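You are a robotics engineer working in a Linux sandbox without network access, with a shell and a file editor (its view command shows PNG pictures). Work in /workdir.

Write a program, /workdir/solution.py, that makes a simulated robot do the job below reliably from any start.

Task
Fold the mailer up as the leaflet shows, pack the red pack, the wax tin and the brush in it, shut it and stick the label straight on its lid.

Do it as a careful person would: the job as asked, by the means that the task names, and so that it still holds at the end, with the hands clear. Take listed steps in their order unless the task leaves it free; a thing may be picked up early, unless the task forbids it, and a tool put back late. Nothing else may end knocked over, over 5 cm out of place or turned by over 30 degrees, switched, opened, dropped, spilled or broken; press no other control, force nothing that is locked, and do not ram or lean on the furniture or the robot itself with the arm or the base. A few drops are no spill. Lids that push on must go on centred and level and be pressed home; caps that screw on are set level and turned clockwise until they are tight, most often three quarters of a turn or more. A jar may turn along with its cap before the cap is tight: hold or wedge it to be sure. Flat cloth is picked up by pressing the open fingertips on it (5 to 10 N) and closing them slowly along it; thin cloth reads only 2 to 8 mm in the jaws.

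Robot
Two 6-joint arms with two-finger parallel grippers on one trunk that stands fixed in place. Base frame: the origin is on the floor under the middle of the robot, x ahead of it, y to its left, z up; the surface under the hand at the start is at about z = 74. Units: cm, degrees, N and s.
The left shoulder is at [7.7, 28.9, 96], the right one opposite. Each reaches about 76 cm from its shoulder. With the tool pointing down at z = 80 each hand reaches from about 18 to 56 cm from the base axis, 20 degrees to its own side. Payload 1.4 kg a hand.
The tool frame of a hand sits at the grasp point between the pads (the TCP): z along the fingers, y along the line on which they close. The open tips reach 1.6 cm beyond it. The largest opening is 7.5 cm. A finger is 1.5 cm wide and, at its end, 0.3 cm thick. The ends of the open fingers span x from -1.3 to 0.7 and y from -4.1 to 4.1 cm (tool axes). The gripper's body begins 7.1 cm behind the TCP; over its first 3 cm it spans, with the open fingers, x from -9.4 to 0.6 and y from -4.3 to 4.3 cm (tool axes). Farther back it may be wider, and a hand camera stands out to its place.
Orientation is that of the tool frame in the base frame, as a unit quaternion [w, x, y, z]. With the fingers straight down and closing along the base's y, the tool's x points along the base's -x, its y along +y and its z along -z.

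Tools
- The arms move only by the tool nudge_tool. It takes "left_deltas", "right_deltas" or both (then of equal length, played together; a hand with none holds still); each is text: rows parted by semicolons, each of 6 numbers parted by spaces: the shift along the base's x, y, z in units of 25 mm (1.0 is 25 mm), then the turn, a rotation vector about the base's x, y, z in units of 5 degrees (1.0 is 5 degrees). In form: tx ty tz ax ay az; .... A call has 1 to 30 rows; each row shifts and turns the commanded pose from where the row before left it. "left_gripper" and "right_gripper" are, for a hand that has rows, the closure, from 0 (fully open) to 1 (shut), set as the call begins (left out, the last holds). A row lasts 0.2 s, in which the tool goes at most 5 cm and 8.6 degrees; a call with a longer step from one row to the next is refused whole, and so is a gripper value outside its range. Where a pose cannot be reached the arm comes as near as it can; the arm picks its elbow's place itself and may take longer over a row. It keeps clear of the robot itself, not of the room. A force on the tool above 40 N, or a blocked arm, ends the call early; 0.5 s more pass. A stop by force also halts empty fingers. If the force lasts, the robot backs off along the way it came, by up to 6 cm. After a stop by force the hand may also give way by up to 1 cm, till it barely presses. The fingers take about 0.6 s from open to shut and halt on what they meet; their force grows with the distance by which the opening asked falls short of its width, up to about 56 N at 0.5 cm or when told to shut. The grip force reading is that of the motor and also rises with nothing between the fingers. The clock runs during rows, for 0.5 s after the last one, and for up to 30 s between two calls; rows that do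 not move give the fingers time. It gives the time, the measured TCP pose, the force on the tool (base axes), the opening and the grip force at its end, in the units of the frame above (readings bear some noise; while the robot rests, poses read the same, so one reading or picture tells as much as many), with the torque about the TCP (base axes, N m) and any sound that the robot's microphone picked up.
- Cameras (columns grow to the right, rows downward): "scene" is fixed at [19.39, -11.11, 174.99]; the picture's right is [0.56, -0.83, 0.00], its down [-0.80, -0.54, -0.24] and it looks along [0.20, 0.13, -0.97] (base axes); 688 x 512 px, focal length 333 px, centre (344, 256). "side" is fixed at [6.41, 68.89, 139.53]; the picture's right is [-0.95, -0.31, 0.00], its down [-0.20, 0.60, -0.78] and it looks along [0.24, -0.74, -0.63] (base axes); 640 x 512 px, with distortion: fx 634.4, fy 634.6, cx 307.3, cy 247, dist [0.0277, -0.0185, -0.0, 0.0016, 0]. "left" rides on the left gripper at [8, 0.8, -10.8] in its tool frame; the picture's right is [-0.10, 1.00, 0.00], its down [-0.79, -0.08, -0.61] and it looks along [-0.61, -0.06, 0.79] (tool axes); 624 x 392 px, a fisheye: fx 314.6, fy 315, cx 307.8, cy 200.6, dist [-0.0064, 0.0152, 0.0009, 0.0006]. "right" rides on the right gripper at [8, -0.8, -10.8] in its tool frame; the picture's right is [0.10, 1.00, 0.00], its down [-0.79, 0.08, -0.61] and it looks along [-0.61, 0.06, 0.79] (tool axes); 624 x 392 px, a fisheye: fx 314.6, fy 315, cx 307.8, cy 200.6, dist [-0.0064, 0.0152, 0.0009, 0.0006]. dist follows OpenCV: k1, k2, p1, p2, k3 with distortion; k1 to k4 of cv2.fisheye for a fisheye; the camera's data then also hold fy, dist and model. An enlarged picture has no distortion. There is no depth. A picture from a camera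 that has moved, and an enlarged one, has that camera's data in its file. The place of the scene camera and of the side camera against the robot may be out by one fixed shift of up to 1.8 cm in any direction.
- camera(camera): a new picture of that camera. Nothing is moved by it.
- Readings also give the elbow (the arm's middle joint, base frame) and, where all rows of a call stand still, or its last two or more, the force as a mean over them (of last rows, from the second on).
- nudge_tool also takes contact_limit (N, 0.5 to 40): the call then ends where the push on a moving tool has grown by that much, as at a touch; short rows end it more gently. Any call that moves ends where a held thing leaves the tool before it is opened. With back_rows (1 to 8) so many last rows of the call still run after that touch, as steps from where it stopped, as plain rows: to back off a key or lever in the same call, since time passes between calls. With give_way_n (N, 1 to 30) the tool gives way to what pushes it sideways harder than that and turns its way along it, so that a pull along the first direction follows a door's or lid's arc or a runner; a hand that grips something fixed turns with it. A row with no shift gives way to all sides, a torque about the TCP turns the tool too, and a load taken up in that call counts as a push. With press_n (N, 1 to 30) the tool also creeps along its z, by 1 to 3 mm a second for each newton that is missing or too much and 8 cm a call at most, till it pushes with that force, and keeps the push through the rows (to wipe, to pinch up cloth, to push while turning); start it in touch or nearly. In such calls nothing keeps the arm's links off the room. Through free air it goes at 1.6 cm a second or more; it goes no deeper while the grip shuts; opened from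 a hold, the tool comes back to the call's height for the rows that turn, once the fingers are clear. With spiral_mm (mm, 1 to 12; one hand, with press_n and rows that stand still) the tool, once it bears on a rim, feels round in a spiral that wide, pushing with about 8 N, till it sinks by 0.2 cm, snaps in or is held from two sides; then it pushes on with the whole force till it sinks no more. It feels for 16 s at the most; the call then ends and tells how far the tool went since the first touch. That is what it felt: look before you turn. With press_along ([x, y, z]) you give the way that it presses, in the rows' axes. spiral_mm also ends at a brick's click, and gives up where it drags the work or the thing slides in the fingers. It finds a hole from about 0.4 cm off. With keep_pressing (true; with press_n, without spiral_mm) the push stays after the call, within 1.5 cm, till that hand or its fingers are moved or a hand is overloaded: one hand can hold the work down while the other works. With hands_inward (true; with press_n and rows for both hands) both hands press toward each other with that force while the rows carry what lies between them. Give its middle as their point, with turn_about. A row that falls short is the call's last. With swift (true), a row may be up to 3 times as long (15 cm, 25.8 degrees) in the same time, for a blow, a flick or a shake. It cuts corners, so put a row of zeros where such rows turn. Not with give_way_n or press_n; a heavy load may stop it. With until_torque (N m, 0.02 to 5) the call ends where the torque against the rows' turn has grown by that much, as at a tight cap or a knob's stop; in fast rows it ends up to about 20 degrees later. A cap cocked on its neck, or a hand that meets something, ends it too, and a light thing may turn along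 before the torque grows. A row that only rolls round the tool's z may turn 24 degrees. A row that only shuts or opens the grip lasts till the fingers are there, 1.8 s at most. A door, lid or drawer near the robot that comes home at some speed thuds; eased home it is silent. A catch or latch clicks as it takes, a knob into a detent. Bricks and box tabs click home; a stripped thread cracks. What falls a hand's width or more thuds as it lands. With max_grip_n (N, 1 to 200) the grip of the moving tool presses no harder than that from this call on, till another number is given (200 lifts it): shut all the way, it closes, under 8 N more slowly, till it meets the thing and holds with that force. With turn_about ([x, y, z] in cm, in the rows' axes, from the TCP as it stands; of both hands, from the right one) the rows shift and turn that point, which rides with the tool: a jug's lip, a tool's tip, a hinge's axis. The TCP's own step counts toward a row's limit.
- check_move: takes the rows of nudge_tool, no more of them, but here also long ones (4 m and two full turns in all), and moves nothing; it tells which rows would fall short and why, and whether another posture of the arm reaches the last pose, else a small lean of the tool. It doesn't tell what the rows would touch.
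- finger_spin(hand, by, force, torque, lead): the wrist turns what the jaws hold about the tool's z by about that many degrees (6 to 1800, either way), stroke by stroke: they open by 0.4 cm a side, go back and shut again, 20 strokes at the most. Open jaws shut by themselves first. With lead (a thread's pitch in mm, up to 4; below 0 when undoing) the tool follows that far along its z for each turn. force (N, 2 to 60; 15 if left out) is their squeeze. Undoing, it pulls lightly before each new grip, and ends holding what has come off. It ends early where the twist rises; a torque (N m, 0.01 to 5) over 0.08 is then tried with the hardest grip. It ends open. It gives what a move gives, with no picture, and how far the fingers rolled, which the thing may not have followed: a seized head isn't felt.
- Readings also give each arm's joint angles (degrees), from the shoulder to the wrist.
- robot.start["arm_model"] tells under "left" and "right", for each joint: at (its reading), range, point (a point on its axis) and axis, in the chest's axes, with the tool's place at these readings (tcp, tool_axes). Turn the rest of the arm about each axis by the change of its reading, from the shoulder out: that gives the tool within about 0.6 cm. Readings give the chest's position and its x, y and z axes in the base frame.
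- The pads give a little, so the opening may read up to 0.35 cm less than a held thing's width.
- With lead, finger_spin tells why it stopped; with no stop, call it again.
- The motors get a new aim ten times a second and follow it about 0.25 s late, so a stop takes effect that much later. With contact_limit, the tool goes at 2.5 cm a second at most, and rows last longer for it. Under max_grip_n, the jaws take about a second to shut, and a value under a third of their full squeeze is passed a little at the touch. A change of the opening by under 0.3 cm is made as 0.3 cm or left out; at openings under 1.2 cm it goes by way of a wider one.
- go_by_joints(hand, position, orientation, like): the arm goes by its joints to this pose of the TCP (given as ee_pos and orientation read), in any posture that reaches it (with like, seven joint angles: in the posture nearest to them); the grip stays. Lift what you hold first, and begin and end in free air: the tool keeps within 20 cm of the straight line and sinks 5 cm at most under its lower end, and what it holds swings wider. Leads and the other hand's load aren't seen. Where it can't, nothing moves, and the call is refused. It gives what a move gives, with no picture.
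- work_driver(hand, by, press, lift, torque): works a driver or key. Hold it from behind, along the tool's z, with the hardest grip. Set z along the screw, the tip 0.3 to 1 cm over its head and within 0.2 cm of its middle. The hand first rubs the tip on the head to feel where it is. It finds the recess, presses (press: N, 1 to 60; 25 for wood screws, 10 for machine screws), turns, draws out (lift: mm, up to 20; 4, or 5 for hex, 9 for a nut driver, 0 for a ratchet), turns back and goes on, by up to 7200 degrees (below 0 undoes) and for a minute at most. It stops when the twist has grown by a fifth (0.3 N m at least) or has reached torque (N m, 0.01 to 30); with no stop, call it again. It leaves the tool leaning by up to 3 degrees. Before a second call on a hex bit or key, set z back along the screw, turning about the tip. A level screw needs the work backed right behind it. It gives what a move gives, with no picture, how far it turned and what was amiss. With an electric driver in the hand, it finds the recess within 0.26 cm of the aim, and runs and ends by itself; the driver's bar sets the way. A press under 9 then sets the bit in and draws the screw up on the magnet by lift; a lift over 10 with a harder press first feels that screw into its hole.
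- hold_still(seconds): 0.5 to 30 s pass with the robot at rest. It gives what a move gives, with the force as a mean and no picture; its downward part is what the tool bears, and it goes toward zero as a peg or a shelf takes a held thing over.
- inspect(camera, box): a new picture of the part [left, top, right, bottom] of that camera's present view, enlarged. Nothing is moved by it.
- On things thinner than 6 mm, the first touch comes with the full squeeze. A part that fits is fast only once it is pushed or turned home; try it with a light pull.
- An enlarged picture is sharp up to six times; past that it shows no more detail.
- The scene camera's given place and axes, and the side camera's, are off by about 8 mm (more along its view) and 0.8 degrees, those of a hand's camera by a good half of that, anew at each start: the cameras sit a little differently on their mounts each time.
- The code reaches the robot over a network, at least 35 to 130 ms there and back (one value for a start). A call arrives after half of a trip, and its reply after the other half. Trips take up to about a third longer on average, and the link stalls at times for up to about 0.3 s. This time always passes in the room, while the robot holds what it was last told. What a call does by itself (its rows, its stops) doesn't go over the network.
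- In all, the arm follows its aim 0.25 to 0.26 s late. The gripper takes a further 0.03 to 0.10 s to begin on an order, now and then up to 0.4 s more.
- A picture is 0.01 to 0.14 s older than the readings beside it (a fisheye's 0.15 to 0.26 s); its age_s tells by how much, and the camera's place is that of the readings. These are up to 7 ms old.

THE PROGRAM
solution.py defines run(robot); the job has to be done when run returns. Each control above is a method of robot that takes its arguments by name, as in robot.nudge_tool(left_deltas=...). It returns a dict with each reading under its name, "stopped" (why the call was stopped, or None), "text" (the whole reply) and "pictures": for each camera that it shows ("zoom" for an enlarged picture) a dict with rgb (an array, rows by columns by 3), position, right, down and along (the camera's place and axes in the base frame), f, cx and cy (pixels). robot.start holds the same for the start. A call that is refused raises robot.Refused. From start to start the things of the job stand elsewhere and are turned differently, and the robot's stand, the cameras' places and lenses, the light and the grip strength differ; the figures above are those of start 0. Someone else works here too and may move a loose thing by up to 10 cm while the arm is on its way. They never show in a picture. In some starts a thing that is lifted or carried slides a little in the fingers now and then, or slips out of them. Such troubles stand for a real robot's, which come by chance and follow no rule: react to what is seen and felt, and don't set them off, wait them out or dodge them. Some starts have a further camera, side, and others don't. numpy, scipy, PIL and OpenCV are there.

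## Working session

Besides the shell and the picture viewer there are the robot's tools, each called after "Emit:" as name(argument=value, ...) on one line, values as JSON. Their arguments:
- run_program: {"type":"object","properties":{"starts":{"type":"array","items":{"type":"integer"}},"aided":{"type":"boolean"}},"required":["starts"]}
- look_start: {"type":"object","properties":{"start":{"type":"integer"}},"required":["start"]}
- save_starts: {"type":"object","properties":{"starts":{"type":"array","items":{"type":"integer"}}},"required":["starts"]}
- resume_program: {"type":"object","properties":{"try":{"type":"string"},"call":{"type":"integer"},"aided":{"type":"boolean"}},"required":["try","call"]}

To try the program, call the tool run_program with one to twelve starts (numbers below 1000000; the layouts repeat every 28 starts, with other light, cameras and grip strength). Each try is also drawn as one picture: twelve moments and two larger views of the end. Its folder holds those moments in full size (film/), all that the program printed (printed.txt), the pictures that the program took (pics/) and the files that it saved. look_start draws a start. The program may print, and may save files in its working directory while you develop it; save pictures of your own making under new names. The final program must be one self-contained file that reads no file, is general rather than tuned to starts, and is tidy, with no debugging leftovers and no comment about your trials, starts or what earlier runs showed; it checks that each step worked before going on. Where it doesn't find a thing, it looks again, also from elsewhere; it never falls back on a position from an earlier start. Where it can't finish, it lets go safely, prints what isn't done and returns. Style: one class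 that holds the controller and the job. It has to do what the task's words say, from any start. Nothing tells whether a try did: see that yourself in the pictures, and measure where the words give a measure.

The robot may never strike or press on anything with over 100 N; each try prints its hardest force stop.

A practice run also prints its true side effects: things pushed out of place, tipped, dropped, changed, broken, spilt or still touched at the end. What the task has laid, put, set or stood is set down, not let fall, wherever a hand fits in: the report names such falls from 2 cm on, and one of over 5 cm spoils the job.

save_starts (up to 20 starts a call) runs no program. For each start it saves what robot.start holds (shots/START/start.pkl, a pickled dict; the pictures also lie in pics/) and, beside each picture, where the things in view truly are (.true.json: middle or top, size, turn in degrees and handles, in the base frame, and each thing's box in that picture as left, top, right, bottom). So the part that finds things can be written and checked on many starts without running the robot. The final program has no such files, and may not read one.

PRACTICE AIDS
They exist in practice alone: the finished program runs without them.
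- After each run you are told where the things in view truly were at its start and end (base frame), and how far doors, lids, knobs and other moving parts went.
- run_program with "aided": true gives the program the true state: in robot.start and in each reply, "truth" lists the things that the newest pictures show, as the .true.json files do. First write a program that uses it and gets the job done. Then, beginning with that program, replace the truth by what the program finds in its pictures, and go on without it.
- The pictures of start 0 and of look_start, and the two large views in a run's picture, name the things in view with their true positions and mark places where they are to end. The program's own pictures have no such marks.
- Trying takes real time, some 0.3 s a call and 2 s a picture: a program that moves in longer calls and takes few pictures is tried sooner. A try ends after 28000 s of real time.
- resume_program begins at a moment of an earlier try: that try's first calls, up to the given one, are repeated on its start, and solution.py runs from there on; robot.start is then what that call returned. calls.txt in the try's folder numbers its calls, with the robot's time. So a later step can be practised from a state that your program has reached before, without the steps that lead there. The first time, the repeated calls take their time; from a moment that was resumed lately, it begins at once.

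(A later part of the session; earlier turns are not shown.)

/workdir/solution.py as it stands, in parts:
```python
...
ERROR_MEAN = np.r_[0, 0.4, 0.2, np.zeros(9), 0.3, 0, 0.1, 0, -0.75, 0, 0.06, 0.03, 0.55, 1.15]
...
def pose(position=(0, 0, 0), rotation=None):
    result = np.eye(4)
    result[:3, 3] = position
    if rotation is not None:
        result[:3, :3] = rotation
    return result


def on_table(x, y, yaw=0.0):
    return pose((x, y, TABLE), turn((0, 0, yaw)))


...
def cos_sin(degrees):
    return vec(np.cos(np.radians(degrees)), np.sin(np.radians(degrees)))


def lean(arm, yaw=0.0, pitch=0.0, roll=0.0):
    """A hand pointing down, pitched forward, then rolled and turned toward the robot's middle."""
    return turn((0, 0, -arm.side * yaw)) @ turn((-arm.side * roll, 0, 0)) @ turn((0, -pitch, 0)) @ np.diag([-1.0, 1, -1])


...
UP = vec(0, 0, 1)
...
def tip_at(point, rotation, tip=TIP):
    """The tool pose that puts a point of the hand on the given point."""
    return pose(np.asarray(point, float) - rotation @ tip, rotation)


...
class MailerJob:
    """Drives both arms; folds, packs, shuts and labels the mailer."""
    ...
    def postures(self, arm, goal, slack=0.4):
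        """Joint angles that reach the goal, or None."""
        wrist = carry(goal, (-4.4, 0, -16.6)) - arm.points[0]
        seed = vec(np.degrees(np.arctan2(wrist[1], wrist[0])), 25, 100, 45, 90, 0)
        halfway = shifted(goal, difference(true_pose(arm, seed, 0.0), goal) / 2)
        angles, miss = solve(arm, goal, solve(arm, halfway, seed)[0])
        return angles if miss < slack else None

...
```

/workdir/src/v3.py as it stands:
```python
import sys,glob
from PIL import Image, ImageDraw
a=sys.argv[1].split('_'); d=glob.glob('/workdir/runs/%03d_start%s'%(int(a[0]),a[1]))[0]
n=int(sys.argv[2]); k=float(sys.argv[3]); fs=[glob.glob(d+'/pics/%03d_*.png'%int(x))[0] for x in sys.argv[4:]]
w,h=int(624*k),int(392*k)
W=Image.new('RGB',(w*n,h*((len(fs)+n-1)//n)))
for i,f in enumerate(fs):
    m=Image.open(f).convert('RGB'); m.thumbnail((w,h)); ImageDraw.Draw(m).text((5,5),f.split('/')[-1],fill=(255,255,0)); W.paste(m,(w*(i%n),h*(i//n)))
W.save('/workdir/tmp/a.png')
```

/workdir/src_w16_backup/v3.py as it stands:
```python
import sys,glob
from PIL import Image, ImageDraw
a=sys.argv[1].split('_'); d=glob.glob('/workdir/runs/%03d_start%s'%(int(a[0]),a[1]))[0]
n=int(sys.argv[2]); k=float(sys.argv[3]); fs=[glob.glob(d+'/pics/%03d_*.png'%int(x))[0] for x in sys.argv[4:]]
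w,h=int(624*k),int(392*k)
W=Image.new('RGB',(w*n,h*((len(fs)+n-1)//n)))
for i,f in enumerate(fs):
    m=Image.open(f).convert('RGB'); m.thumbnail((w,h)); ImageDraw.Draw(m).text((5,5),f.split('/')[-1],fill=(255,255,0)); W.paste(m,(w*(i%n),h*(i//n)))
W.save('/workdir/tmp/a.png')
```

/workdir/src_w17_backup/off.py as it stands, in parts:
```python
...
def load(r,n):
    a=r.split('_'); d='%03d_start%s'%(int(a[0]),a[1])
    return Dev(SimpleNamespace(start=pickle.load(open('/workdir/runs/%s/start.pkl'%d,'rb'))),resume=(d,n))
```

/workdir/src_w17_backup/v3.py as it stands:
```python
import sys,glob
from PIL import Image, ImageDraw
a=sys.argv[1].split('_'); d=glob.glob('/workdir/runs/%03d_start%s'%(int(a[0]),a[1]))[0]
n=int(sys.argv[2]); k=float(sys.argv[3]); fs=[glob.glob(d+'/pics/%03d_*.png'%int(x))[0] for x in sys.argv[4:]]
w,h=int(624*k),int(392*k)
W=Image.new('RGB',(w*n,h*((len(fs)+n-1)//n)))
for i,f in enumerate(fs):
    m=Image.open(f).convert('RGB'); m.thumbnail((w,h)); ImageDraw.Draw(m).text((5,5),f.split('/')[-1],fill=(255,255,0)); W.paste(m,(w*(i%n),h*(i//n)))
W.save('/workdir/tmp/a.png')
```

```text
truly, at the start (base frame, cm): mailer middle [26.6, -4.7, 74.1], turned -121.0 degrees; red pack middle [24.3, -34.8, 74.8], turned -85.0 degrees; mailer inside top [27.0, -4.9, 74.3], turned -121.0 degrees; wax tin middle [34.0, -39.0, 74.8], turned -96.0 degrees; brush middle [49.6, -31.2, 74.9], turned 109.0 degrees; label middle [43.6, 18.7, 81.5], turned -90.0 degrees; mailer left outer wall middle [33.3, 6.5, 74.1], turned to -0.0 degrees (shut 90.0, open 0.0); mailer left front ear middle [25.3, 10.1, 74.1], turned to -0.0 degrees (shut 90.0, open 0.0); mailer front wall middle [19.1, -0.2, 74.1], turned to 0.0 degrees (shut 90.0, open 0.0); mailer left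 wall top middle [35.1, 9.5, 74.1], turned to 0.0 degrees (shut 90.0, open 0.0); mailer left back ear middle [40.2, 1.2, 74.1], turned to 0.0 degrees (shut 90.0, open 0.0); mailer back wall middle [34.2, -9.2, 74.1], turned to -0.0 degrees (shut 90.0, open 0.0); mailer right back ear middle [27.9, -19.4, 74.1], turned to 0.0 degrees (shut 90.0, open 0.0); mailer left inner wall middle [36.8, 12.4, 74.1], turned to 0.0 degrees (shut 90.0, open 0.0); mailer right lid wing middle [36.0, -23.1, 74.1], turned to 0.0 degrees (shut 90.0, open 0.0); mailer right inner wall middle [16.4, -21.7, 74.1], turned to 0.0 degrees (shut 90.0, open 0.0)
truly, at the end (base frame, cm): mailer middle [38.4, -4.0, 74.1], turned -90.0 degrees; red pack middle [16.3, -52.2, 74.8], turned -156.0 degrees; mailer inside top [38.8, -4.0, 74.3], turned -90.0 degrees; wax tin middle [66.3, -39.9, 74.8], turned -19.0 degrees; brush middle [58.2, -31.8, 74.9], turned 85.0 degrees; label middle [43.6, 18.7, 81.5], turned -90.0 degrees; mailer right lid wing middle [44.3, -15.0, 86.0], turned to 0.1 degrees (shut 90.0, open 0.0); mailer right wall top middle [38.4, -13.5, 80.5], turned to 88.9 degrees (shut 90.0, open 0.0); label feeder middle [47.7, 18.7, 77.7], turned -90.0 degrees; mailer right front ear middle [35.2, -13.5, 77.2], turned to 89.8 degrees (shut 90.0, open 0.0); mailer right outer wall middle [38.4, -13.9, 77.3], turned to 89.6 degrees (shut 90.0, open 0.0); mailer right inner wall middle [38.4, -13.2, 77.4], turned to 90.4 degrees (shut 90.0, open 0.0); mailer right back ear middle [41.6, -13.5, 77.2], turned to 89.7 degrees (shut 90.0, open 0.0); mailer left lid wing middle [44.2, 7.0, 86.0], turned to 0.1 degrees (shut 90.0, open 0.0); mailer tuck flap middle [44.5, -4.0, 94.2],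 turned to -0.0 degrees (shut 90.0, open 0.0); mailer left wall top middle [38.4, 5.5, 80.5], turned to 82.4 degrees (shut 90.0, open 0.0)
truly, parts that move: mailer left outer wall turns from 90 (shut) to 0 (open) degrees: -0 at the start, -0 to 90.4 on the way, 89.6 at the end; mailer left front ear turns from 90 (shut) to 0 (open) degrees: -0 at the start, -28.7 to 172 on the way, 89.5 at the end; mailer front wall turns from 90 (shut) to 0 (open) degrees: 0 at the start, 0 to 147.3 on the way, 89.4 at the end; mailer left wall top turns from 90 (shut) to 0 (open) degrees: 0 at the start, -0.1 to 98.1 on the way, 82.4 at the end; mailer left back ear turns from 90 (shut) to 0 (open) degrees: 0 at the start, 0 to 172 on the way, 89.5 at the end; mailer back wall turns from 90 (shut) to 0 (open) degrees: -0 at the start, -0 to 89.3 on the way, 89.3 at the end; mailer right back ear turns from 90 (shut) to 0 (open) degrees: 0 at the start, 0 to 170.5 on the way, 89.7 at the end; mailer left inner wall turns from 90 (shut) to 0 (open) degrees: 0 at the start, 0 to 107.9 on the way, 96.9 at the end
Stopped: the red pack could not be moved. Not done: packing it, shutting it, labelling it.

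start 254: the program ran to its end; ended at 1681 s after 976 calls; force stops 1, the hardest at 43 N; side effects: none; picture: runs/157_start254/film.png
truly, at the start (base frame, cm): mailer middle [24.8, 12.3, 74.1], turned -113.0 degrees; red pack middle [29.4, -16.7, 74.8], turned -43.0 degrees; mailer inside top [25.1, 12.2, 74.3], turned -113.0 degrees; wax tin middle [42.6, -23.7, 74.8], turned 136.0 degrees; brush middle [41.1, -14.4, 74.9], turned -37.0 degrees; label middle [39.7, 36.9, 81.5], turned -61.0 degrees; mailer right lid wing middle [36.6, -4.6, 74.1], turned to 0.0 degrees (shut 90.0, open 0.0); mailer right back ear middle [28.1, -2.1, 74.1], turned to 0.0 degrees (shut 90.0, open 0.0); mailer right wall top middle [18.4, -2.9, 74.1], turned to 0.0 degrees (shut 90.0, open 0.0); mailer right inner wall middle [17.1, -6.0, 74.1], turned to 0.0 degrees (shut 90.0, open 0.0); mailer right outer wall middle [19.7, 0.3, 74.1], turned to -0.0 degrees (shut 90.0, open 0.0); mailer lid middle [40.9, 5.5, 74.1], turned to -0.0 degrees (shut 90.0, open 0.0); mailer back wall middle [32.9, 8.9, 74.1], turned to -0.0 degrees (shut 90.0, open 0.0); mailer tuck flap middle [48.5, 2.3, 74.1], turned to -0.0 degrees (shut 90.0, open 0.0); mailer left back ear middle [37.4, 20.0, 74.1], turned to 0.0 degrees (shut 90.0, open 0.0); mailer left outer wall middle [29.8, 24.3, 74.1], turned to -0.0 degrees (shut 90.0, open 0.0)
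truly, at the end (base frame, cm): mailer middle [42.2, -6.5, 74.1], turned -89.0 degrees; red pack middle [42.3, -1.4, 75.1], turned -88.0 degrees; mailer inside top [42.6, -6.4, 74.3], turned -89.0 degrees; wax tin middle [42.0, -6.3, 75.1], turned 76.0 degrees; brush middle [42.3, -11.4, 75.2], turned -89.0 degrees; label middle [41.7, -6.3, 80.4], turned -88.0 degrees; label feeder middle [43.3, 38.8, 77.7], turned -60.0 degrees; mailer right wall top middle [42.5, -16.0, 80.5], turned to 79.8 degrees (shut 90.0, open 0.0); mailer right front ear middle [39.3, -16.0, 77.2], turned to 89.5 degrees (shut 90.0, open 0.0); mailer right outer wall middle [42.5, -16.3, 77.3], turned to 89.6 degrees (shut 90.0, open 0.0); mailer right inner wall middle [42.4, -15.6, 77.5], turned to 99.4 degrees (shut 90.0, open 0.0); mailer right lid wing middle [42.5, -14.6, 78.0], turned to 103.3 degrees (shut 90.0, open 0.0); mailer right back ear middle [45.5, -15.9, 77.1], turned to 89.5 degrees (shut 90.0, open 0.0); mailer lid middle [42.2, -6.5, 80.2], turned to 91.2 degrees (shut 90.0, open 0.0); mailer front wall middle [36.5, -6.6, 77.3], turned to 89.2 degrees (shut 90.0, open 0.0); mailer tuck flap middle [36.8, -6.6, 77.2], turned to 88.4 degrees (shut 90.0, open 0.0)
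truly, parts that move: mailer right lid wing turns from 90 (shut) to 0 (open) degrees: 0 at the start, -0.3 to 172 on the way, 103.3 at the end; mailer right back ear turns from 90 (shut) to 0 (open) degrees: 0 at the start, 0 to 164.3 on the way, 89.5 at the end; mailer right wall top turns from 90 (shut) to 0 (open) degrees: 0 at the start, -0.1 to 81.9 on the way, 79.8 at the end; mailer right inner wall turns from 90 (shut) to 0 (open) degrees: 0 at the start, 0 to 108 on the way, 99.4 at the end; mailer right outer wall turns from 90 (shut) to 0 (open) degrees: -0 at the start, -0.1 to 90.4 on the way, 89.6 at the end; mailer lid turns from 90 (shut) to 0 (open) degrees: -0 at the start, -0.7 to 91.4 on the way, 91.2 at the end; mailer back wall turns from 90 (shut) to 0 (open) degrees: -0 at the start, -0.1 to 91.2 on the way, 91.2 at the end; mailer tuck flap turns from 90 (shut) to 0 (open) degrees: -0 at the start, -1.9 to 115.6 on the way, 88.4 at the end

start 255: the program ran to its end; ended at 1440 s after 824 calls; force stops 0; side effects: none; picture: runs/157_start255/film.png
truly, at the start (base frame, cm): mailer middle [42.1, 8.6, 74.2], turned -94.0 degrees; red pack middle [34.1, -25.9, 74.8], turned -70.0 degrees; mailer inside top [42.5, 8.6, 74.3], turned -94.0 degrees; wax tin middle [60.7, -16.7, 74.8], turned -27.0 degrees; brush middle [45.8, -23.2, 74.9], turned 109.0 degrees; label middle [43.4, 37.8, 81.5], turned -65.0 degrees; mailer front wall middle [33.3, 9.3, 74.2], turned to 0.0 degrees (shut 90.0, open 0.0); mailer left front ear middle [34.3, 21.2, 74.2], turned to -0.0 degrees (shut 90.0, open 0.0); mailer left outer wall middle [43.1, 21.6, 74.2], turned to -0.0 degrees (shut 90.0, open 0.0); mailer right front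 ear middle [32.5, -2.7, 74.2], turned to -0.0 degrees (shut 90.0, open 0.0); mailer left wall top middle [43.3, 25.1, 74.2], turned to 0.0 degrees (shut 90.0, open 0.0); mailer right outer wall middle [41.1, -4.3, 74.2], turned to -0.0 degrees (shut 90.0, open 0.0); mailer left inner wall middle [43.6, 28.5, 74.2], turned to 0.0 degrees (shut 90.0, open 0.0); mailer back wall middle [50.9, 8.0, 74.1], turned to 0.0 degrees (shut 90.0, open 0.0); mailer left back ear middle [51.6, 19.9, 74.2], turned to 0.0 degrees (shut 90.0, open 0.0); mailer right wall top middle [40.8, -7.8, 74.2], turned to 0.0 degrees (shut 90.0, open 0.0)
truly, at the end (base frame, cm): mailer middle [41.3, -5.7, 74.1], turned -88.0 degrees; red pack middle [41.3, -0.5, 75.1], turned -89.0 degrees; mailer inside top [41.7, -5.6, 74.3], turned -88.0 degrees; wax tin middle [41.5, -5.3, 75.1], turned -29.0 degrees; brush middle [42.0, -10.6, 75.2], turned 93.0 degrees; label middle [41.1, -5.5, 80.4], turned -88.0 degrees; label feeder middle [47.1, 39.5, 77.7], turned -65.0 degrees; mailer right wall top middle [41.7, -15.2, 80.5], turned to 81.5 degrees (shut 90.0, open 0.0); mailer right front ear middle [38.5, -15.3, 77.2], turned to 89.5 degrees (shut 90.0, open 0.0); mailer right outer wall middle [41.7, -15.5, 77.3], turned to 89.6 degrees (shut 90.0, open 0.0); mailer right inner wall middle [41.7, -14.8, 77.5], turned to 97.8 degrees (shut 90.0, open 0.0); mailer right lid wing middle [41.7, -13.8, 78.0], turned to 103.3 degrees (shut 90.0, open 0.0); mailer right back ear middle [44.8, -15.0, 77.1], turned to 89.5 degrees (shut 90.0, open 0.0); mailer lid middle [41.3, -5.7, 80.2], turned to 91.2 degrees (shut 90.0, open 0.0); mailer front wall middle [35.6, -5.9, 77.3], turned to 89.2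 degrees (shut 90.0, open 0.0); mailer tuck flap middle [35.9, -5.9, 77.2], turned to 88.4 degrees (shut 90.0, open 0.0)
truly, parts that move: mailer front wall turns from 90 (shut) to 0 (open) degrees: 0 at the start, 0 to 147 on the way, 89.2 at the end; mailer left front ear turns from 90 (shut) to 0 (open) degrees: -0 at the start, -27.9 to 172 on the way, 89.5 at the end; mailer left outer wall turns from 90 (shut) to 0 (open) degrees: -0 at the start, -0 to 90.4 on the way, 89.6 at the end; mailer right front ear turns from 90 (shut) to 0 (open) degrees: -0 at the start, -27.9 to 172 on the way, 89.5 at the end; mailer left wall top turns from 90 (shut) to 0 (open) degrees: 0 at the start, 0 to 99.3 on the way, 80.2 at the end; mailer right outer wall turns from 90 (shut) to 0 (open) degrees: -0 at the start, -0.1 to 90.4 on the way, 89.6 at the end; mailer left inner wall turns from 90 (shut) to 0 (open) degrees: 0 at the start, 0 to 107.7 on the way, 99.1 at the end; mailer back wall turns from 90 (shut) to 0 (open) degrees: 0 at the start, 0 to 91.2 on the way, 91.2 at the end

start 256: the program ran to its end; ended at 1470 s after 827 calls; force stops 0; side effects: none; picture: runs/157_start256/film.png
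truly, at the start (base frame, cm): mailer middle [38.9, 7.8, 74.1], turned -74.0 degrees; red pack middle [50.3, -21.3, 74.8], turned -92.0 degrees; mailer inside top [39.3, 7.9, 74.3], turned -74.0 degrees; wax tin middle [29.3, -23.0, 74.8], turned 146.0 degrees; brush middle [60.6, -28.9, 74.9], turned 119.0 degrees; label middle [44.7, 39.6, 81.5], turned -124.0 degrees; mailer left front ear middle [27.3, 17.0, 74.1], turned to -0.0 degrees (shut 90.0, open 0.0); mailer left outer wall middle [35.3, 20.3, 74.1], turned to -0.0 degrees (shut 90.0, open 0.0); mailer front wall middle [30.4, 5.4, 74.1], turned to 0.0 degrees (shut 90.0, open 0.0); mailer left wall top middle [34.4, 23.6, 74.1], turned to 0.0 degrees (shut 90.0, open 0.0); mailer left inner wall middle [33.4, 26.9, 74.1], turned to 0.0 degrees (shut 90.0, open 0.0); mailer left back ear middle [43.9, 21.7, 74.1], turned to 0.0 degrees (shut 90.0, open 0.0); mailer back wall middle [47.4, 10.2, 74.1], turned to -0.0 degrees (shut 90.0, open 0.0); mailer right front ear middle [33.8, -6.1, 74.1], turned to -0.0 degrees (shut 90.0, open 0.0); mailer right outer wall middle [42.4, -4.7, 74.1], turned to -0.0 degrees (shut 90.0, open 0.0); mailer left lid wing middle [52.7, 23.2, 74.1], turned to 0.0 degrees (shut 90.0, open 0.0)
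truly, at the end (base frame, cm): mailer middle [44.1, -5.5, 74.1], turned -108.0 degrees; red pack middle [46.1, -0.7, 75.1], turned -106.0 degrees; mailer inside top [44.5, -5.6, 74.3], turned -108.0 degrees; brush middle [43.3, -10.5, 75.2], turned 71.0 degrees; label middle [44.5, -5.3, 80.4], turned -108.0 degrees; label feeder middle [48.0, 37.3, 77.7], turned -124.0 degrees; mailer right wall top middle [41.2, -14.5, 80.5], turned to 86.1 degrees (shut 90.0, open 0.0); mailer right outer wall middle [41.1, -14.8, 77.3], turned to 89.6 degrees (shut 90.0, open 0.0); mailer right front ear middle [38.2, -13.6, 77.2], turned to 89.5 degrees (shut 90.0, open 0.0); mailer right inner wall middle [41.3, -14.2, 77.4], turned to 93.3 degrees (shut 90.0, open 0.0); mailer right back ear middle [44.2, -15.5, 77.1], turned to 89.5 degrees (shut 90.0, open 0.0); mailer right lid wing middle [41.7, -13.3, 78.0], turned to 103.2 degrees (shut 90.0, open 0.0); mailer lid middle [44.1, -5.5, 80.2], turned to 91.2 degrees (shut 90.0, open 0.0); mailer front wall middle [38.7, -3.7, 77.3], turned to 89.2 degrees (shut 90.0, open 0.0); mailer tuck flap middle [39.0, -3.8, 77.2], turned to 88.4 degrees (shut 90.0, open 0.0); mailer back wall middle [49.4, -7.1, 77.3], turned to 91.2 degrees (shut 90.0, open 0.0)
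truly, parts that move: mailer left front ear turns from 90 (shut) to 0 (open) degrees: -0 at the start, -42.8 to 172 on the way, 89.7 at the end; mailer left outer wall turns from 90 (shut) to 0 (open) degrees: -0 at the start, -0 to 90.4 on the way, 89.6 at the end; mailer front wall turns from 90 (shut) to 0 (open) degrees: 0 at the start, 0 to 150.6 on the way, 89.2 at the end; mailer left wall top turns from 90 (shut) to 0 (open) degrees: 0 at the start, 0 to 98.7 on the way, 91.8 at the end; mailer left inner wall turns from 90 (shut) to 0 (open) degrees: 0 at the start, 0 to 110.6 on the way, 87.6 at the end; mailer left back ear turns from 90 (shut) to 0 (open) degrees: 0 at the start, 0 to 172 on the way, 89.5 at the end; mailer back wall turns from 90 (shut) to 0 (open) degrees: -0 at the start, -0 to 91.2 on the way, 91.2 at the end; mailer right front ear turns from 90 (shut) to 0 (open) degrees: -0 at the start, -42.8 to 172 on the way, 89.5 at the end

start 260: the program ran to its end; ended at 1885 s after 1061 calls; force stops 0; side effects: none; picture: runs/157_start260/film.png
truly, at the start (base frame, cm): mailer middle [31.3, -2.1, 74.1], turned -85.0 degrees; red pack middle [41.9, -36.7, 74.8], turned -30.0 degrees; mailer inside top [31.7, -2.1, 74.3], turned -85.0 degrees; wax tin middle [25.7, -36.4, 74.8], turned -136.0 degrees; brush middle [49.5, -27.4, 74.9], turned 27.0 degrees; label middle [33.0, 30.7, 81.5], turned -91.0 degrees; mailer left outer wall middle [30.3, 10.8, 74.1], turned to -0.0 degrees (shut 90.0, open 0.0); mailer left front ear middle [21.7, 9.1, 74.1], turned to -0.0 degrees (shut 90.0, open 0.0); mailer front wall middle [22.6, -2.8, 74.1], turned to 0.0 degrees (shut 90.0, open 0.0); mailer left wall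 top middle [30.0, 14.3, 74.1], turned to 0.0 degrees (shut 90.0, open 0.0); mailer right inner wall middle [32.9, -22.0, 74.1], turned to 0.0 degrees (shut 90.0, open 0.0); mailer left back ear middle [39.0, 10.5, 74.1], turned to 0.0 degrees (shut 90.0, open 0.0); mailer left inner wall middle [29.7, 17.7, 74.1], turned to 0.0 degrees (shut 90.0, open 0.0); mailer right wall top middle [32.6, -18.6, 74.1], turned to 0.0 degrees (shut 90.0, open 0.0); mailer back wall middle [40.1, -1.4, 74.1], turned to -0.0 degrees (shut 90.0, open 0.0); mailer right outer wall middle [32.3, -15.1, 74.1], turned to -0.0 degrees (shut 90.0, open 0.0)
truly, at the end (base frame, cm): mailer middle [42.3, -6.6, 74.1], turned -90.0 degrees; red pack middle [42.3, -1.4, 75.1], turned -83.0 degrees; mailer inside top [42.7, -6.6, 74.3], turned -90.0 degrees; wax tin middle [43.2, -6.2, 75.1], turned 149.0 degrees; brush middle [42.5, -11.4, 75.2], turned 90.0 degrees; label middle [41.8, -6.8, 80.4], turned -90.0 degrees; label feeder middle [37.0, 30.6, 77.7], turned -91.0 degrees; mailer right wall top middle [42.3, -16.1, 80.5], turned to 85.6 degrees (shut 90.0, open 0.0); mailer right front ear middle [39.1, -16.1, 77.2], turned to 89.5 degrees (shut 90.0, open 0.0); mailer right outer wall middle [42.3, -16.5, 77.3], turned to 89.6 degrees (shut 90.0, open 0.0); mailer right inner wall middle [42.3, -15.7, 77.4], turned to 93.7 degrees (shut 90.0, open 0.0); mailer right lid wing middle [42.4, -14.8, 78.0], turned to 103.3 degrees (shut 90.0, open 0.0); mailer right back ear middle [45.4, -16.1, 77.1], turned to 89.5 degrees (shut 90.0, open 0.0); mailer lid middle [42.3, -6.6, 80.2], turned to 91.2 degrees (shut 90.0, open 0.0); mailer front wall middle [36.6, -6.6, 77.3], turned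 to 89.2 degrees (shut 90.0, open 0.0); mailer tuck flap middle [36.9, -6.6, 77.2], turned to 88.4 degrees (shut 90.0, open 0.0)
truly, parts that move: mailer left outer wall turns from 90 (shut) to 0 (open) degrees: -0 at the start, -0 to 90.4 on the way, 89.6 at the end; mailer left front ear turns from 90 (shut) to 0 (open) degrees: -0 at the start, -26.1 to 172 on the way, 89.5 at the end; mailer front wall turns from 90 (shut) to 0 (open) degrees: 0 at the start, 0 to 147.6 on the way, 89.2 at the end; mailer left wall top turns from 90 (shut) to 0 (open) degrees: 0 at the start, 0 to 98.9 on the way, 80.3 at the end; mailer right inner wall turns from 90 (shut) to 0 (open) degrees: 0 at the start, 0 to 96.1 on the way, 93.7 at the end; mailer left back ear turns from 90 (shut) to 0 (open) degrees: 0 at the start, 0 to 170.1 on the way, 89.5 at the end; mailer left inner wall turns from 90 (shut) to 0 (open) degrees: 0 at the start, 0 to 110.6 on the way, 98.9 at the end; mailer right wall top turns from 90 (shut) to 0 (open) degrees: 0 at the start, 0 to 99.4 on the way, 85.6 at the end

start 266: the program ran to its end; ended at 1758 s after 1041 calls; force stops 0; side effects: none; picture: runs/157_start266/film.png
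truly, at the start (base frame, cm): mailer middle [27.2, 16.4, 74.1], turned -111.0 degrees; red pack middle [52.1, -19.0, 74.8], turned 16.0 degrees; mailer inside top [27.6, 16.3, 74.3], turned -111.0 degrees; wax tin middle [34.4, -13.0, 74.8], turned -175.0 degrees; brush middle [42.8, -9.8, 74.9], turned -169.0 degrees; label middle [32.1, 49.1, 81.5], turned -57.0 degrees; mailer left outer wall middle [31.8, 28.6, 74.1], turned to -0.0 degrees (shut 90.0, open 0.0); mailer left back ear middle [39.5, 24.6, 74.1], turned to 0.0 degrees (shut 90.0, open 0.0); mailer back wall middle [35.5, 13.3, 74.1], turned to -0.0 degrees (shut 90.0, open 0.0); mailer left wall top middle [33.0, 31.9, 74.1], turned to 0.0 degrees (shut 90.0, open 0.0); mailer left front ear middle [23.3, 30.7, 74.1], turned to -0.0 degrees (shut 90.0, open 0.0); mailer left inner wall middle [34.2, 35.1, 74.1], turned to 0.0 degrees (shut 90.0, open 0.0); mailer front wall middle [19.0, 19.5, 74.1], turned to 0.0 degrees (shut 90.0, open 0.0); mailer left lid wing middle [47.4, 20.6, 74.1], turned to 0.0 degrees (shut 90.0, open 0.0); mailer lid middle [43.5, 10.3, 74.1], turned to -0.0 degrees (shut 90.0, open 0.0); mailer right back ear middle [31.1, 2.2, 74.1], turned to 0.0 degrees (shut 90.0, open 0.0)
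truly, at the end (base frame, cm): mailer middle [41.2, -5.3, 74.1], turned -90.0 degrees; red pack middle [41.1, 0.0, 75.1], turned -86.0 degrees; mailer inside top [41.6, -5.3, 74.3], turned -90.0 degrees; wax tin middle [41.6, -4.8, 75.1], turned 118.0 degrees; brush middle [40.9, -10.1, 75.2], turned 90.0 degrees; label middle [41.2, -4.8, 80.4], turned -86.0 degrees; label feeder middle [35.4, 51.2, 77.7], turned -57.0 degrees; mailer right wall top middle [41.2, -14.9, 80.5], turned to 81.3 degrees (shut 90.0, open 0.0); mailer right outer wall middle [41.2, -15.2, 77.3], turned to 89.6 degrees (shut 90.0, open 0.0); mailer right inner wall middle [41.2, -14.5, 77.5], turned to 98.0 degrees (shut 90.0, open 0.0); mailer right lid wing middle [41.3, -13.5, 78.0], turned to 103.3 degrees (shut 90.0, open 0.0); mailer right back ear middle [44.3, -14.9, 77.1], turned to 89.5 degrees (shut 90.0, open 0.0); mailer lid middle [41.2, -5.3, 80.2], turned to 91.2 degrees (shut 90.0, open 0.0); mailer front wall middle [35.5, -5.4, 77.3], turned to 89.2 degrees (shut 90.0, open 0.0); mailer tuck flap middle [35.8, -5.4, 77.2], turned to 88.4 degrees (shut 90.0, open 0.0); mailer left wall top middle [41.1, 4.2, 80.5], turned to 85.5 degrees (shut 90.0, open 0.0)
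truly, parts that move: mailer left outer wall turns from 90 (shut) to 0 (open) degrees: -0 at the start, -0.1 to 90.5 on the way, 89.6 at the end; mailer left back ear turns from 90 (shut) to 0 (open) degrees: 0 at the start, 0 to 169.6 on the way, 89.5 at the end; mailer back wall turns from 90 (shut) to 0 (open) degrees: -0 at the start, -0.1 to 92.1 on the way, 91.2 at the end; mailer left wall top turns from 90 (shut) to 0 (open) degrees: 0 at the start, 0 to 99.5 on the way, 85.5 at the end; mailer left front ear turns from 90 (shut) to 0 (open) degrees: -0 at the start, -27.9 to 172 on the way, 89.5 at the end; mailer left inner wall turns from 90 (shut) to 0 (open) degrees: 0 at the start, -0.1 to 104 on the way, 93.9 at the end; mailer front wall turns from 90 (shut) to 0 (open) degrees: 0 at the start, 0 to 147.1 on the way, 89.2 at the end; mailer left lid wing turns from 90 (shut) to 0 (open) degrees: 0 at the start, 0 to 172 on the way, 97.6 at the end
```

```bash
cd /workdir/runs; for s in 249 253; do echo "== $s"; ls 157_start$s/pics | grep png | sort -n | sed 's/.png//; s/_left/l/; s/_right/r/; s/_zoom/z/; s/_scene/S/' | tail -n +45 | tr '\n' ' '; echo; done
```

```text
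== 249
104r 107S 110l 113r 116r 118r 120r 123r 125r 127r 137r 160z 161l 162r 181z 182l 183r 196z 197l 198r 216z 217l 218r 231z 232l 233r 237r 239r 241r 243r 245r 247r 253r 261r 285z 286l 287r 293z 294l 295r 306z 307l 308r 315z 316l 317r 328z 329l 330r 336r 338r 340r 354z 355l 356r 359r 361r 363r 376z 377l 378r 398z 399l 400r 405z 406l 407r 418z 419l 420r 440z 441l 442r 445r 447r 449r 461z 462l 463r 480z 481l 482r 510z 511l 512r 533z 534l 535r 554z 555l 556r 572z 573l 574r 576r 579r 581r 583r 591r 601z 602l 603r 611z 612l 613r 622z 623l 624r 633z 634l 635r 667z 668l 669r 675z 676l 677r 679r 681r 683r 690z 691l 692r 730z 731l 732r 737z 738l 739r 741r 744r 746r 748r 750r 752r 759z 760l 761r 767z 768l 769r 771z 772l 773r 776r 778r 796z 797l 798r 801r 803r 818z 819l 820r 823r 825r 848z 849l 850r 852z 853l 854r 857r 860r 862r 864z 867r 869r 871r 873z 875r 877r 879r 881z 884r 886r 888r 890r 892r 895z 897r 899r 901r 903r 905r 907r 909S 911r 913r 915r 917z 919r 921r 923r 925r 927r 929r 931S 933r 935r 937z 939r 941r 943r 945r 947r 949r 951S 953r 955r 957r 959z 961r 963r 965r 967r 969r 971r 973S 982z 983l 984r 986z 987l 988r 991r 993r 995r 997z 999r 1001r 1003r 1005r 1007r 1009r 1011S 1013r 1015r 1017r 1019z 1021r 1023r 1025r 1027z 1029r 1031r 1033r 1035z 
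== 253
104r 107S 110l 113r 116r 118r 120r 122r 125r 127r 136r 146r 149r 151r 154r 163r 174r 176r 178r 183r 191r 216z 217l 218r 221r 223r 225r 238z 239l 240r 258z 259l 260r 274z 275l 276r 293z 294l 295r 311z 312l 313r 316r 318r 320r 334z 335l 336r 342z 343l 344r 355z 356l 357r 364r 366r 368r 379z 380l 381r 388z 389l 390r 400z 401l 402r 410z 411l 412r 424z 425l 426r 432r 434r 436r 451z 452l 453r 470z 471l 472r 491z 492l 493r 518z 519l 520r 524r 526r 529r 541z 542l 543r 562z 563l 564r 580z 581l 582r 585r 587r 589r 594r 602r 612z 613l 614r 621z 622l 623r 632z 633l 634r 643z 644l 645r 684z 685l 686r 691z 692l 693r 696r 698r 700r 708z 709l 710r 740z 741l 742r 747z 748l 749r 752r 754r 756r 758r 760r 762r 770z 771l 772r 779z 780l 781r 783z 784l 785r 788r 793r 799r 804r 814r 819r 822r 829r 835r 840r 843r 849r 852r 865r 870r 882z 883l 884r 887z 888l 889r 892r 897r 903r 908r 911r 917r 923r 928r 935r 940r 946r 952r 958r 963r 969r 974r 986z 987l 988r 990z 991l 992r 995r 1003r 1006r 1013r 1019r 1024r 1030r 1035r 1041r 1046r 1052r 1057r 1064r 1069r 1075r 1080r 
```

```bash
cd /workdir/src; python3 v3.py 157_249 4 0.64 818 823 825 848 850 852 854 860 862 864 867 869; cp ../tmp/a.png ../tmp/b.png; python3 v3.py 157_253 4 0.64 107 118 127 136 146 752 788 793 799 804 814 819
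```

```text
(no output)
```

View /workdir/tmp/b.png

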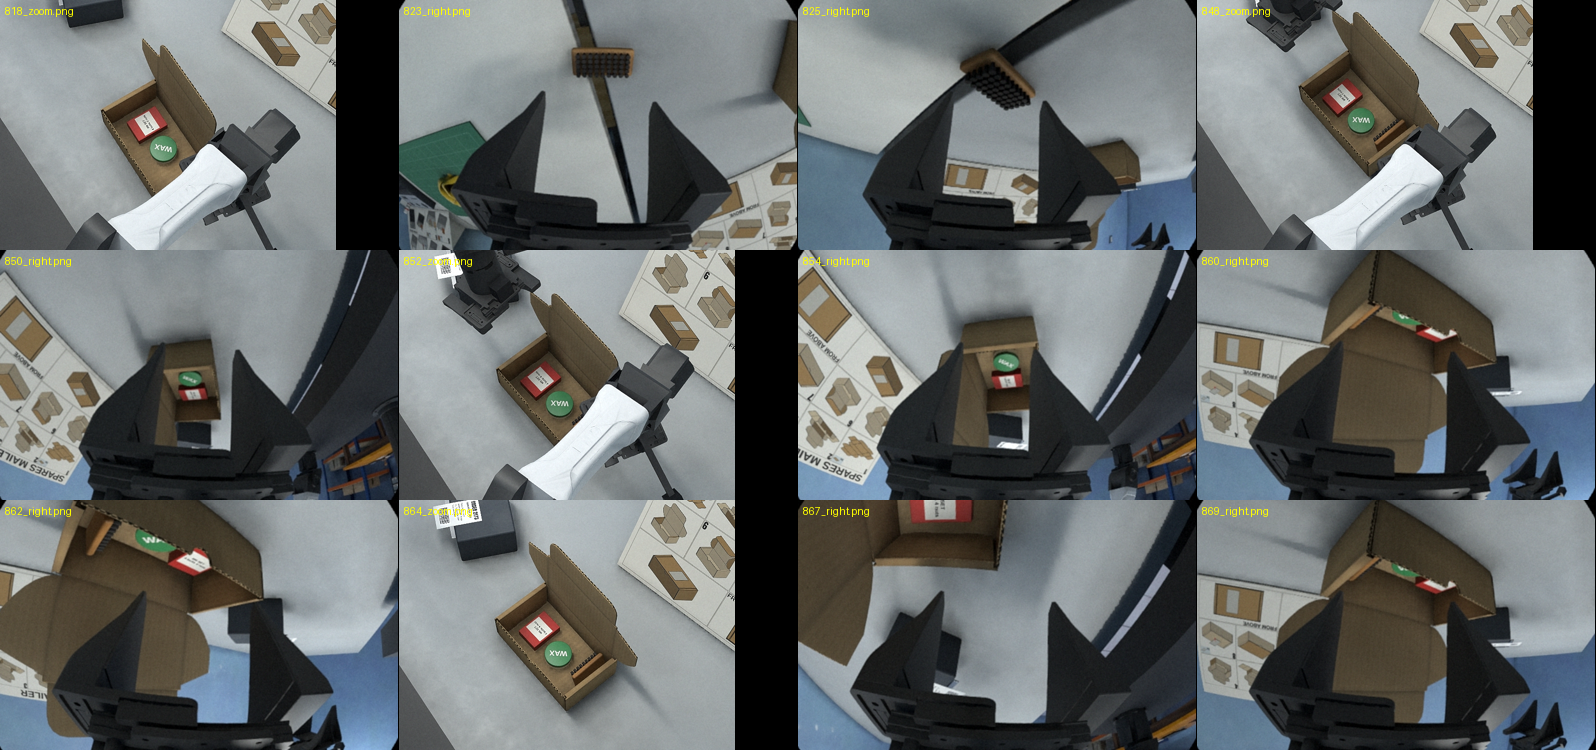

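View /workdir/tmp/a.png

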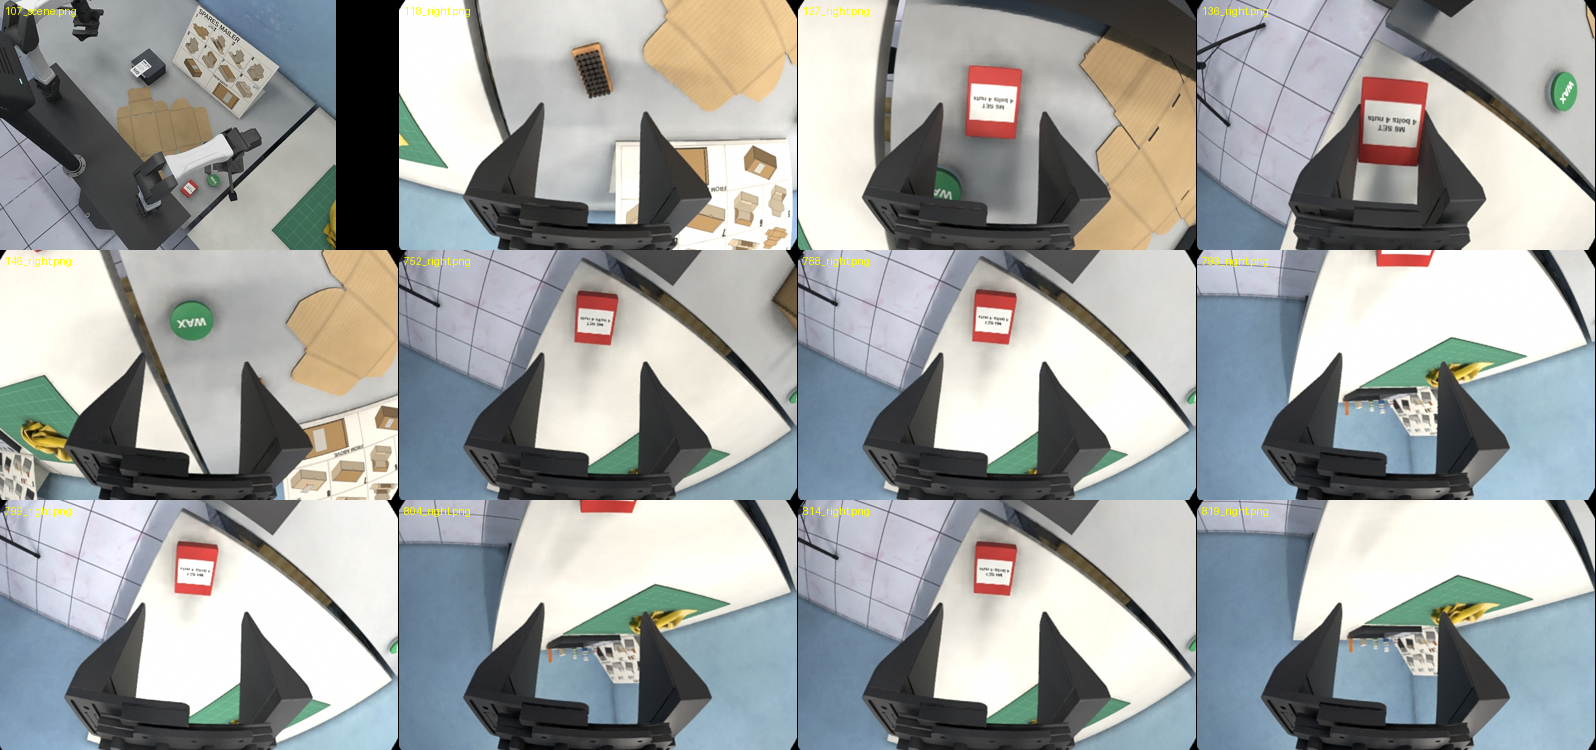

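```bash
cd /workdir/src; cat > cl.py <<'EOF'
import sys,glob
a=sys.argv[1].split('_'); d=glob.glob('/workdir/runs/%03d_start%s'%(int(a[0]),a[1]))[0]
pics=sorted([int(f.split('/')[-1].split('_')[0]) for f in glob.glob(d+'/pics/*.png')]); pics=[p for p in pics if p]
lo,hi=map(int,sys.argv[2:4]); k=0; cur=0; p=0
for l in open(d+'/calls.txt'):
    n,t,_,c=l.split()[:4]; t=float(t)
    if c in('camera','inspect'): cur=pics[k]; k+=1; c='PIC%d'%cur
    if lo<=cur<=hi: print('%s:%s(%.1f)'%(n,{'nudge_tool':'n','go_by_joints':'J'}.get(c,c),t-p),end=' ')
    p=t
print()
EOF
python3 cl.py 157_249 801 850; python3 cl.py 157_253 788 882
python3 v3.py 157_249 4 0.64 120 137 245 253 261 340 583 752 823 825 848 864; ls ../runs/157_start249/film
python3 - <<'EOF'
import pickle,sys,glob
sys.path.insert(0,'/workdir')
from solution import *
import solution
np.set_printoptions(precision=1,suppress=True)
st=pickle.load(open(sorted(glob.glob('/workdir/shots/*/start.pkl'))[0],'rb'))
s=MailerJob(SimpleNamespace(start=st)); R=s.right
for a in s.arms.values(): a.errors=ERROR_MEAN
print(R.limits, R.points[0])
for d in (20,25,28,31,34,37,40):
    row=[]
    for pitch in (5,14,23,32,38):
        frame=on_table(*(R.points[0,:2]+d*cos_sin(-68)),-68)
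        tool=frame@tip_at((0,0,0.5),lean(R,0,pitch,0),(-0.25,0,1.1))
        A=[s.postures(R,t,0.08) for t in (tool,pose(UP)@tool@pose(-2.5*UP),pose(8*UP)@tool)]
        row.append([None if a is None else (int(a[1]),int(a[2])) for a in A])
    print(d,*row,sep='\n   ')
EOF
```

```text
742:PIC801(0.0) 743:n(3.0) 744:PIC803(0.1) 745:n(1.5) 746:n(1.4) 747:J(0.7) 748:n(2.8) 749:n(1.8) 750:n(1.8) 751:n(4.5) 752:n(5.0) 753:n(2.2) 754:n(2.2) 755:n(1.8) 756:n(1.7) 757:n(5.6) 758:PIC818(0.1) 759:PIC819(0.1) 760:PIC820(0.1) 761:n(1.7) 762:n(5.6) 763:PIC823(0.2) 764:n(4.3) 765:PIC825(0.0) 766:n(1.5) 767:n(1.3) 768:J(0.8) 769:n(3.2) 770:n(1.8) 771:n(1.8) 772:n(4.5) 773:n(4.1) 774:n(1.2) 775:n(1.2) 776:n(1.1) 777:n(2.2) 778:n(1.8) 779:n(0.9) 780:J(0.8) 781:n(1.6) 782:n(1.8) 783:J(0.8) 784:n(1.8) 785:n(1.6) 786:n(3.4) 787:n(5.4) 788:PIC848(0.1) 789:PIC849(0.0) 790:PIC850(0.1) 791:n(2.2) 
729:PIC788(0.0) 730:n(2.1) 731:n(0.8) 732:n(1.4) 733:n(1.2) 734:PIC793(0.0) 735:n(1.5) 736:n(1.6) 737:n(1.8) 738:J(0.7) 739:n(2.1) 740:PIC799(0.0) 741:n(2.1) 742:n(0.8) 743:n(1.3) 744:n(1.2) 745:PIC804(0.1) 746:n(1.4) 747:n(0.8) 748:n(0.8) 749:n(6.0) 750:n(1.7) 751:n(1.8) 752:J(1.0) 753:n(2.0) 754:PIC814(0.1) 755:n(2.1) 756:n(0.7) 757:n(1.4) 758:n(1.2) 759:PIC819(0.1) 760:n(3.8) 761:PIC822(0.1) 762:J(1.2) 763:n(1.9) 764:n(0.7) 765:n(1.4) 766:n(1.2) 767:PIC829(0.1) 768:n(1.3) 769:n(1.6) 770:n(1.8) 771:J(0.8) 772:n(1.8) 773:PIC835(0.1) 774:n(2.2) 775:n(0.8) 776:n(1.6) 777:n(1.2) 778:PIC840(0.0) 779:n(3.9) 780:PIC843(0.1) 781:J(1.2) 782:n(1.8) 783:n(0.8) 784:n(1.6) 785:n(1.2) 786:PIC849(0.0) 787:J(1.4) 788:n(3.6) 789:PIC852(0.1) 790:n(2.2) 791:n(0.8) 792:n(0.9) 793:n(0.7) 794:n(0.9) 795:n(0.8) 796:n(1.6) 797:n(1.7) 798:J(0.8) 799:n(1.8) 800:PIC865(0.1) 801:n(2.1) 802:n(0.8) 803:n(1.3) 804:n(1.2) 805:PIC870(0.1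) 806:n(1.4) 807:n(1.6) 808:n(1.7) 809:J(0.8) 810:n(1.6) 811:n(1.6) 812:J(0.8) 813:n(1.5) 814:n(1.7) 815:n(3.5) 816:n(5.0) 817:PIC882(0.1) 
00_0s.png
01_50s.png
02_108s.png
03_188s.png
04_298s.png
05_461s.png
06_668s.png
07_825s.png
08_1023s.png
09_1329s.png
10_1542s.png
11_1740s.png
[[-144.  169.]
 [ -84.  114.]
 [   6.  171.]
 [ -84.   84.]
 [   6.  174.]
 [-114.  114.]] [  6.  -30.   91.9]
20
   [(14, 147), (6, 145), (-1, 139)]
   [(8, 156), (-2, 155), (-11, 147)]
   [(3, 165), (-11, 164), (-20, 156)]
   [None, None, (-31, 164)]
   [None, None, (-39, 169)]
25
   [(22, 135), (15, 133), (8, 128)]
   [(16, 144), (7, 143), (0, 137)]
   [(11, 154), (0, 154), (-7, 146)]
   [(10, 163), (-4, 164), (-14, 155)]
   [(12, 169), (-5, 171), (-19, 161)]
28
   [(26, 127), (20, 125), (14, 121)]
   [(20, 137), (12, 136), (6, 130)]
   [(16, 147), (6, 147), (0, 140)]
   [(14, 156), (2, 157), (-7, 150)]
   [(15, 162), (1, 164), (-10, 156)]
31
   [(31, 119), (25, 118), (20, 113)]
   [(25, 129), (18, 129), (12, 123)]
   [(20, 140), (12, 140), (5, 133)]
   [(18, 149), (7, 151), (0, 143)]
   [(19, 155), (6, 158), (-3, 150)]
34
   [(35, 110), (30, 109), (25, 105)]
   [(29, 121), (23, 121), (18, 116)]
   [(25, 132), (17, 133), (11, 126)]
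   [(22, 142), (13, 144), (5, 137)]
   [(22, 148), (12, 151), (3, 143)]
37
   [(40, 101), (35, 100), (31, 95)]
   [(34, 113), (28, 113), (23, 107)]
   [(29, 124), (22, 125), (17, 119)]
   [(26, 134), (18, 137), (11, 130)]
   [(26, 141), (16, 144), (9, 136)]
40
   [(45, 91), (41, 90), (37, 85)]
   [(39, 104), (33, 104), (29, 99)]
   [(33, 116), (27, 117), (22, 111)]
   [(30, 127), (22, 129), (17, 122)]
   [(29, 133), (21, 136), (14, 129)]
```

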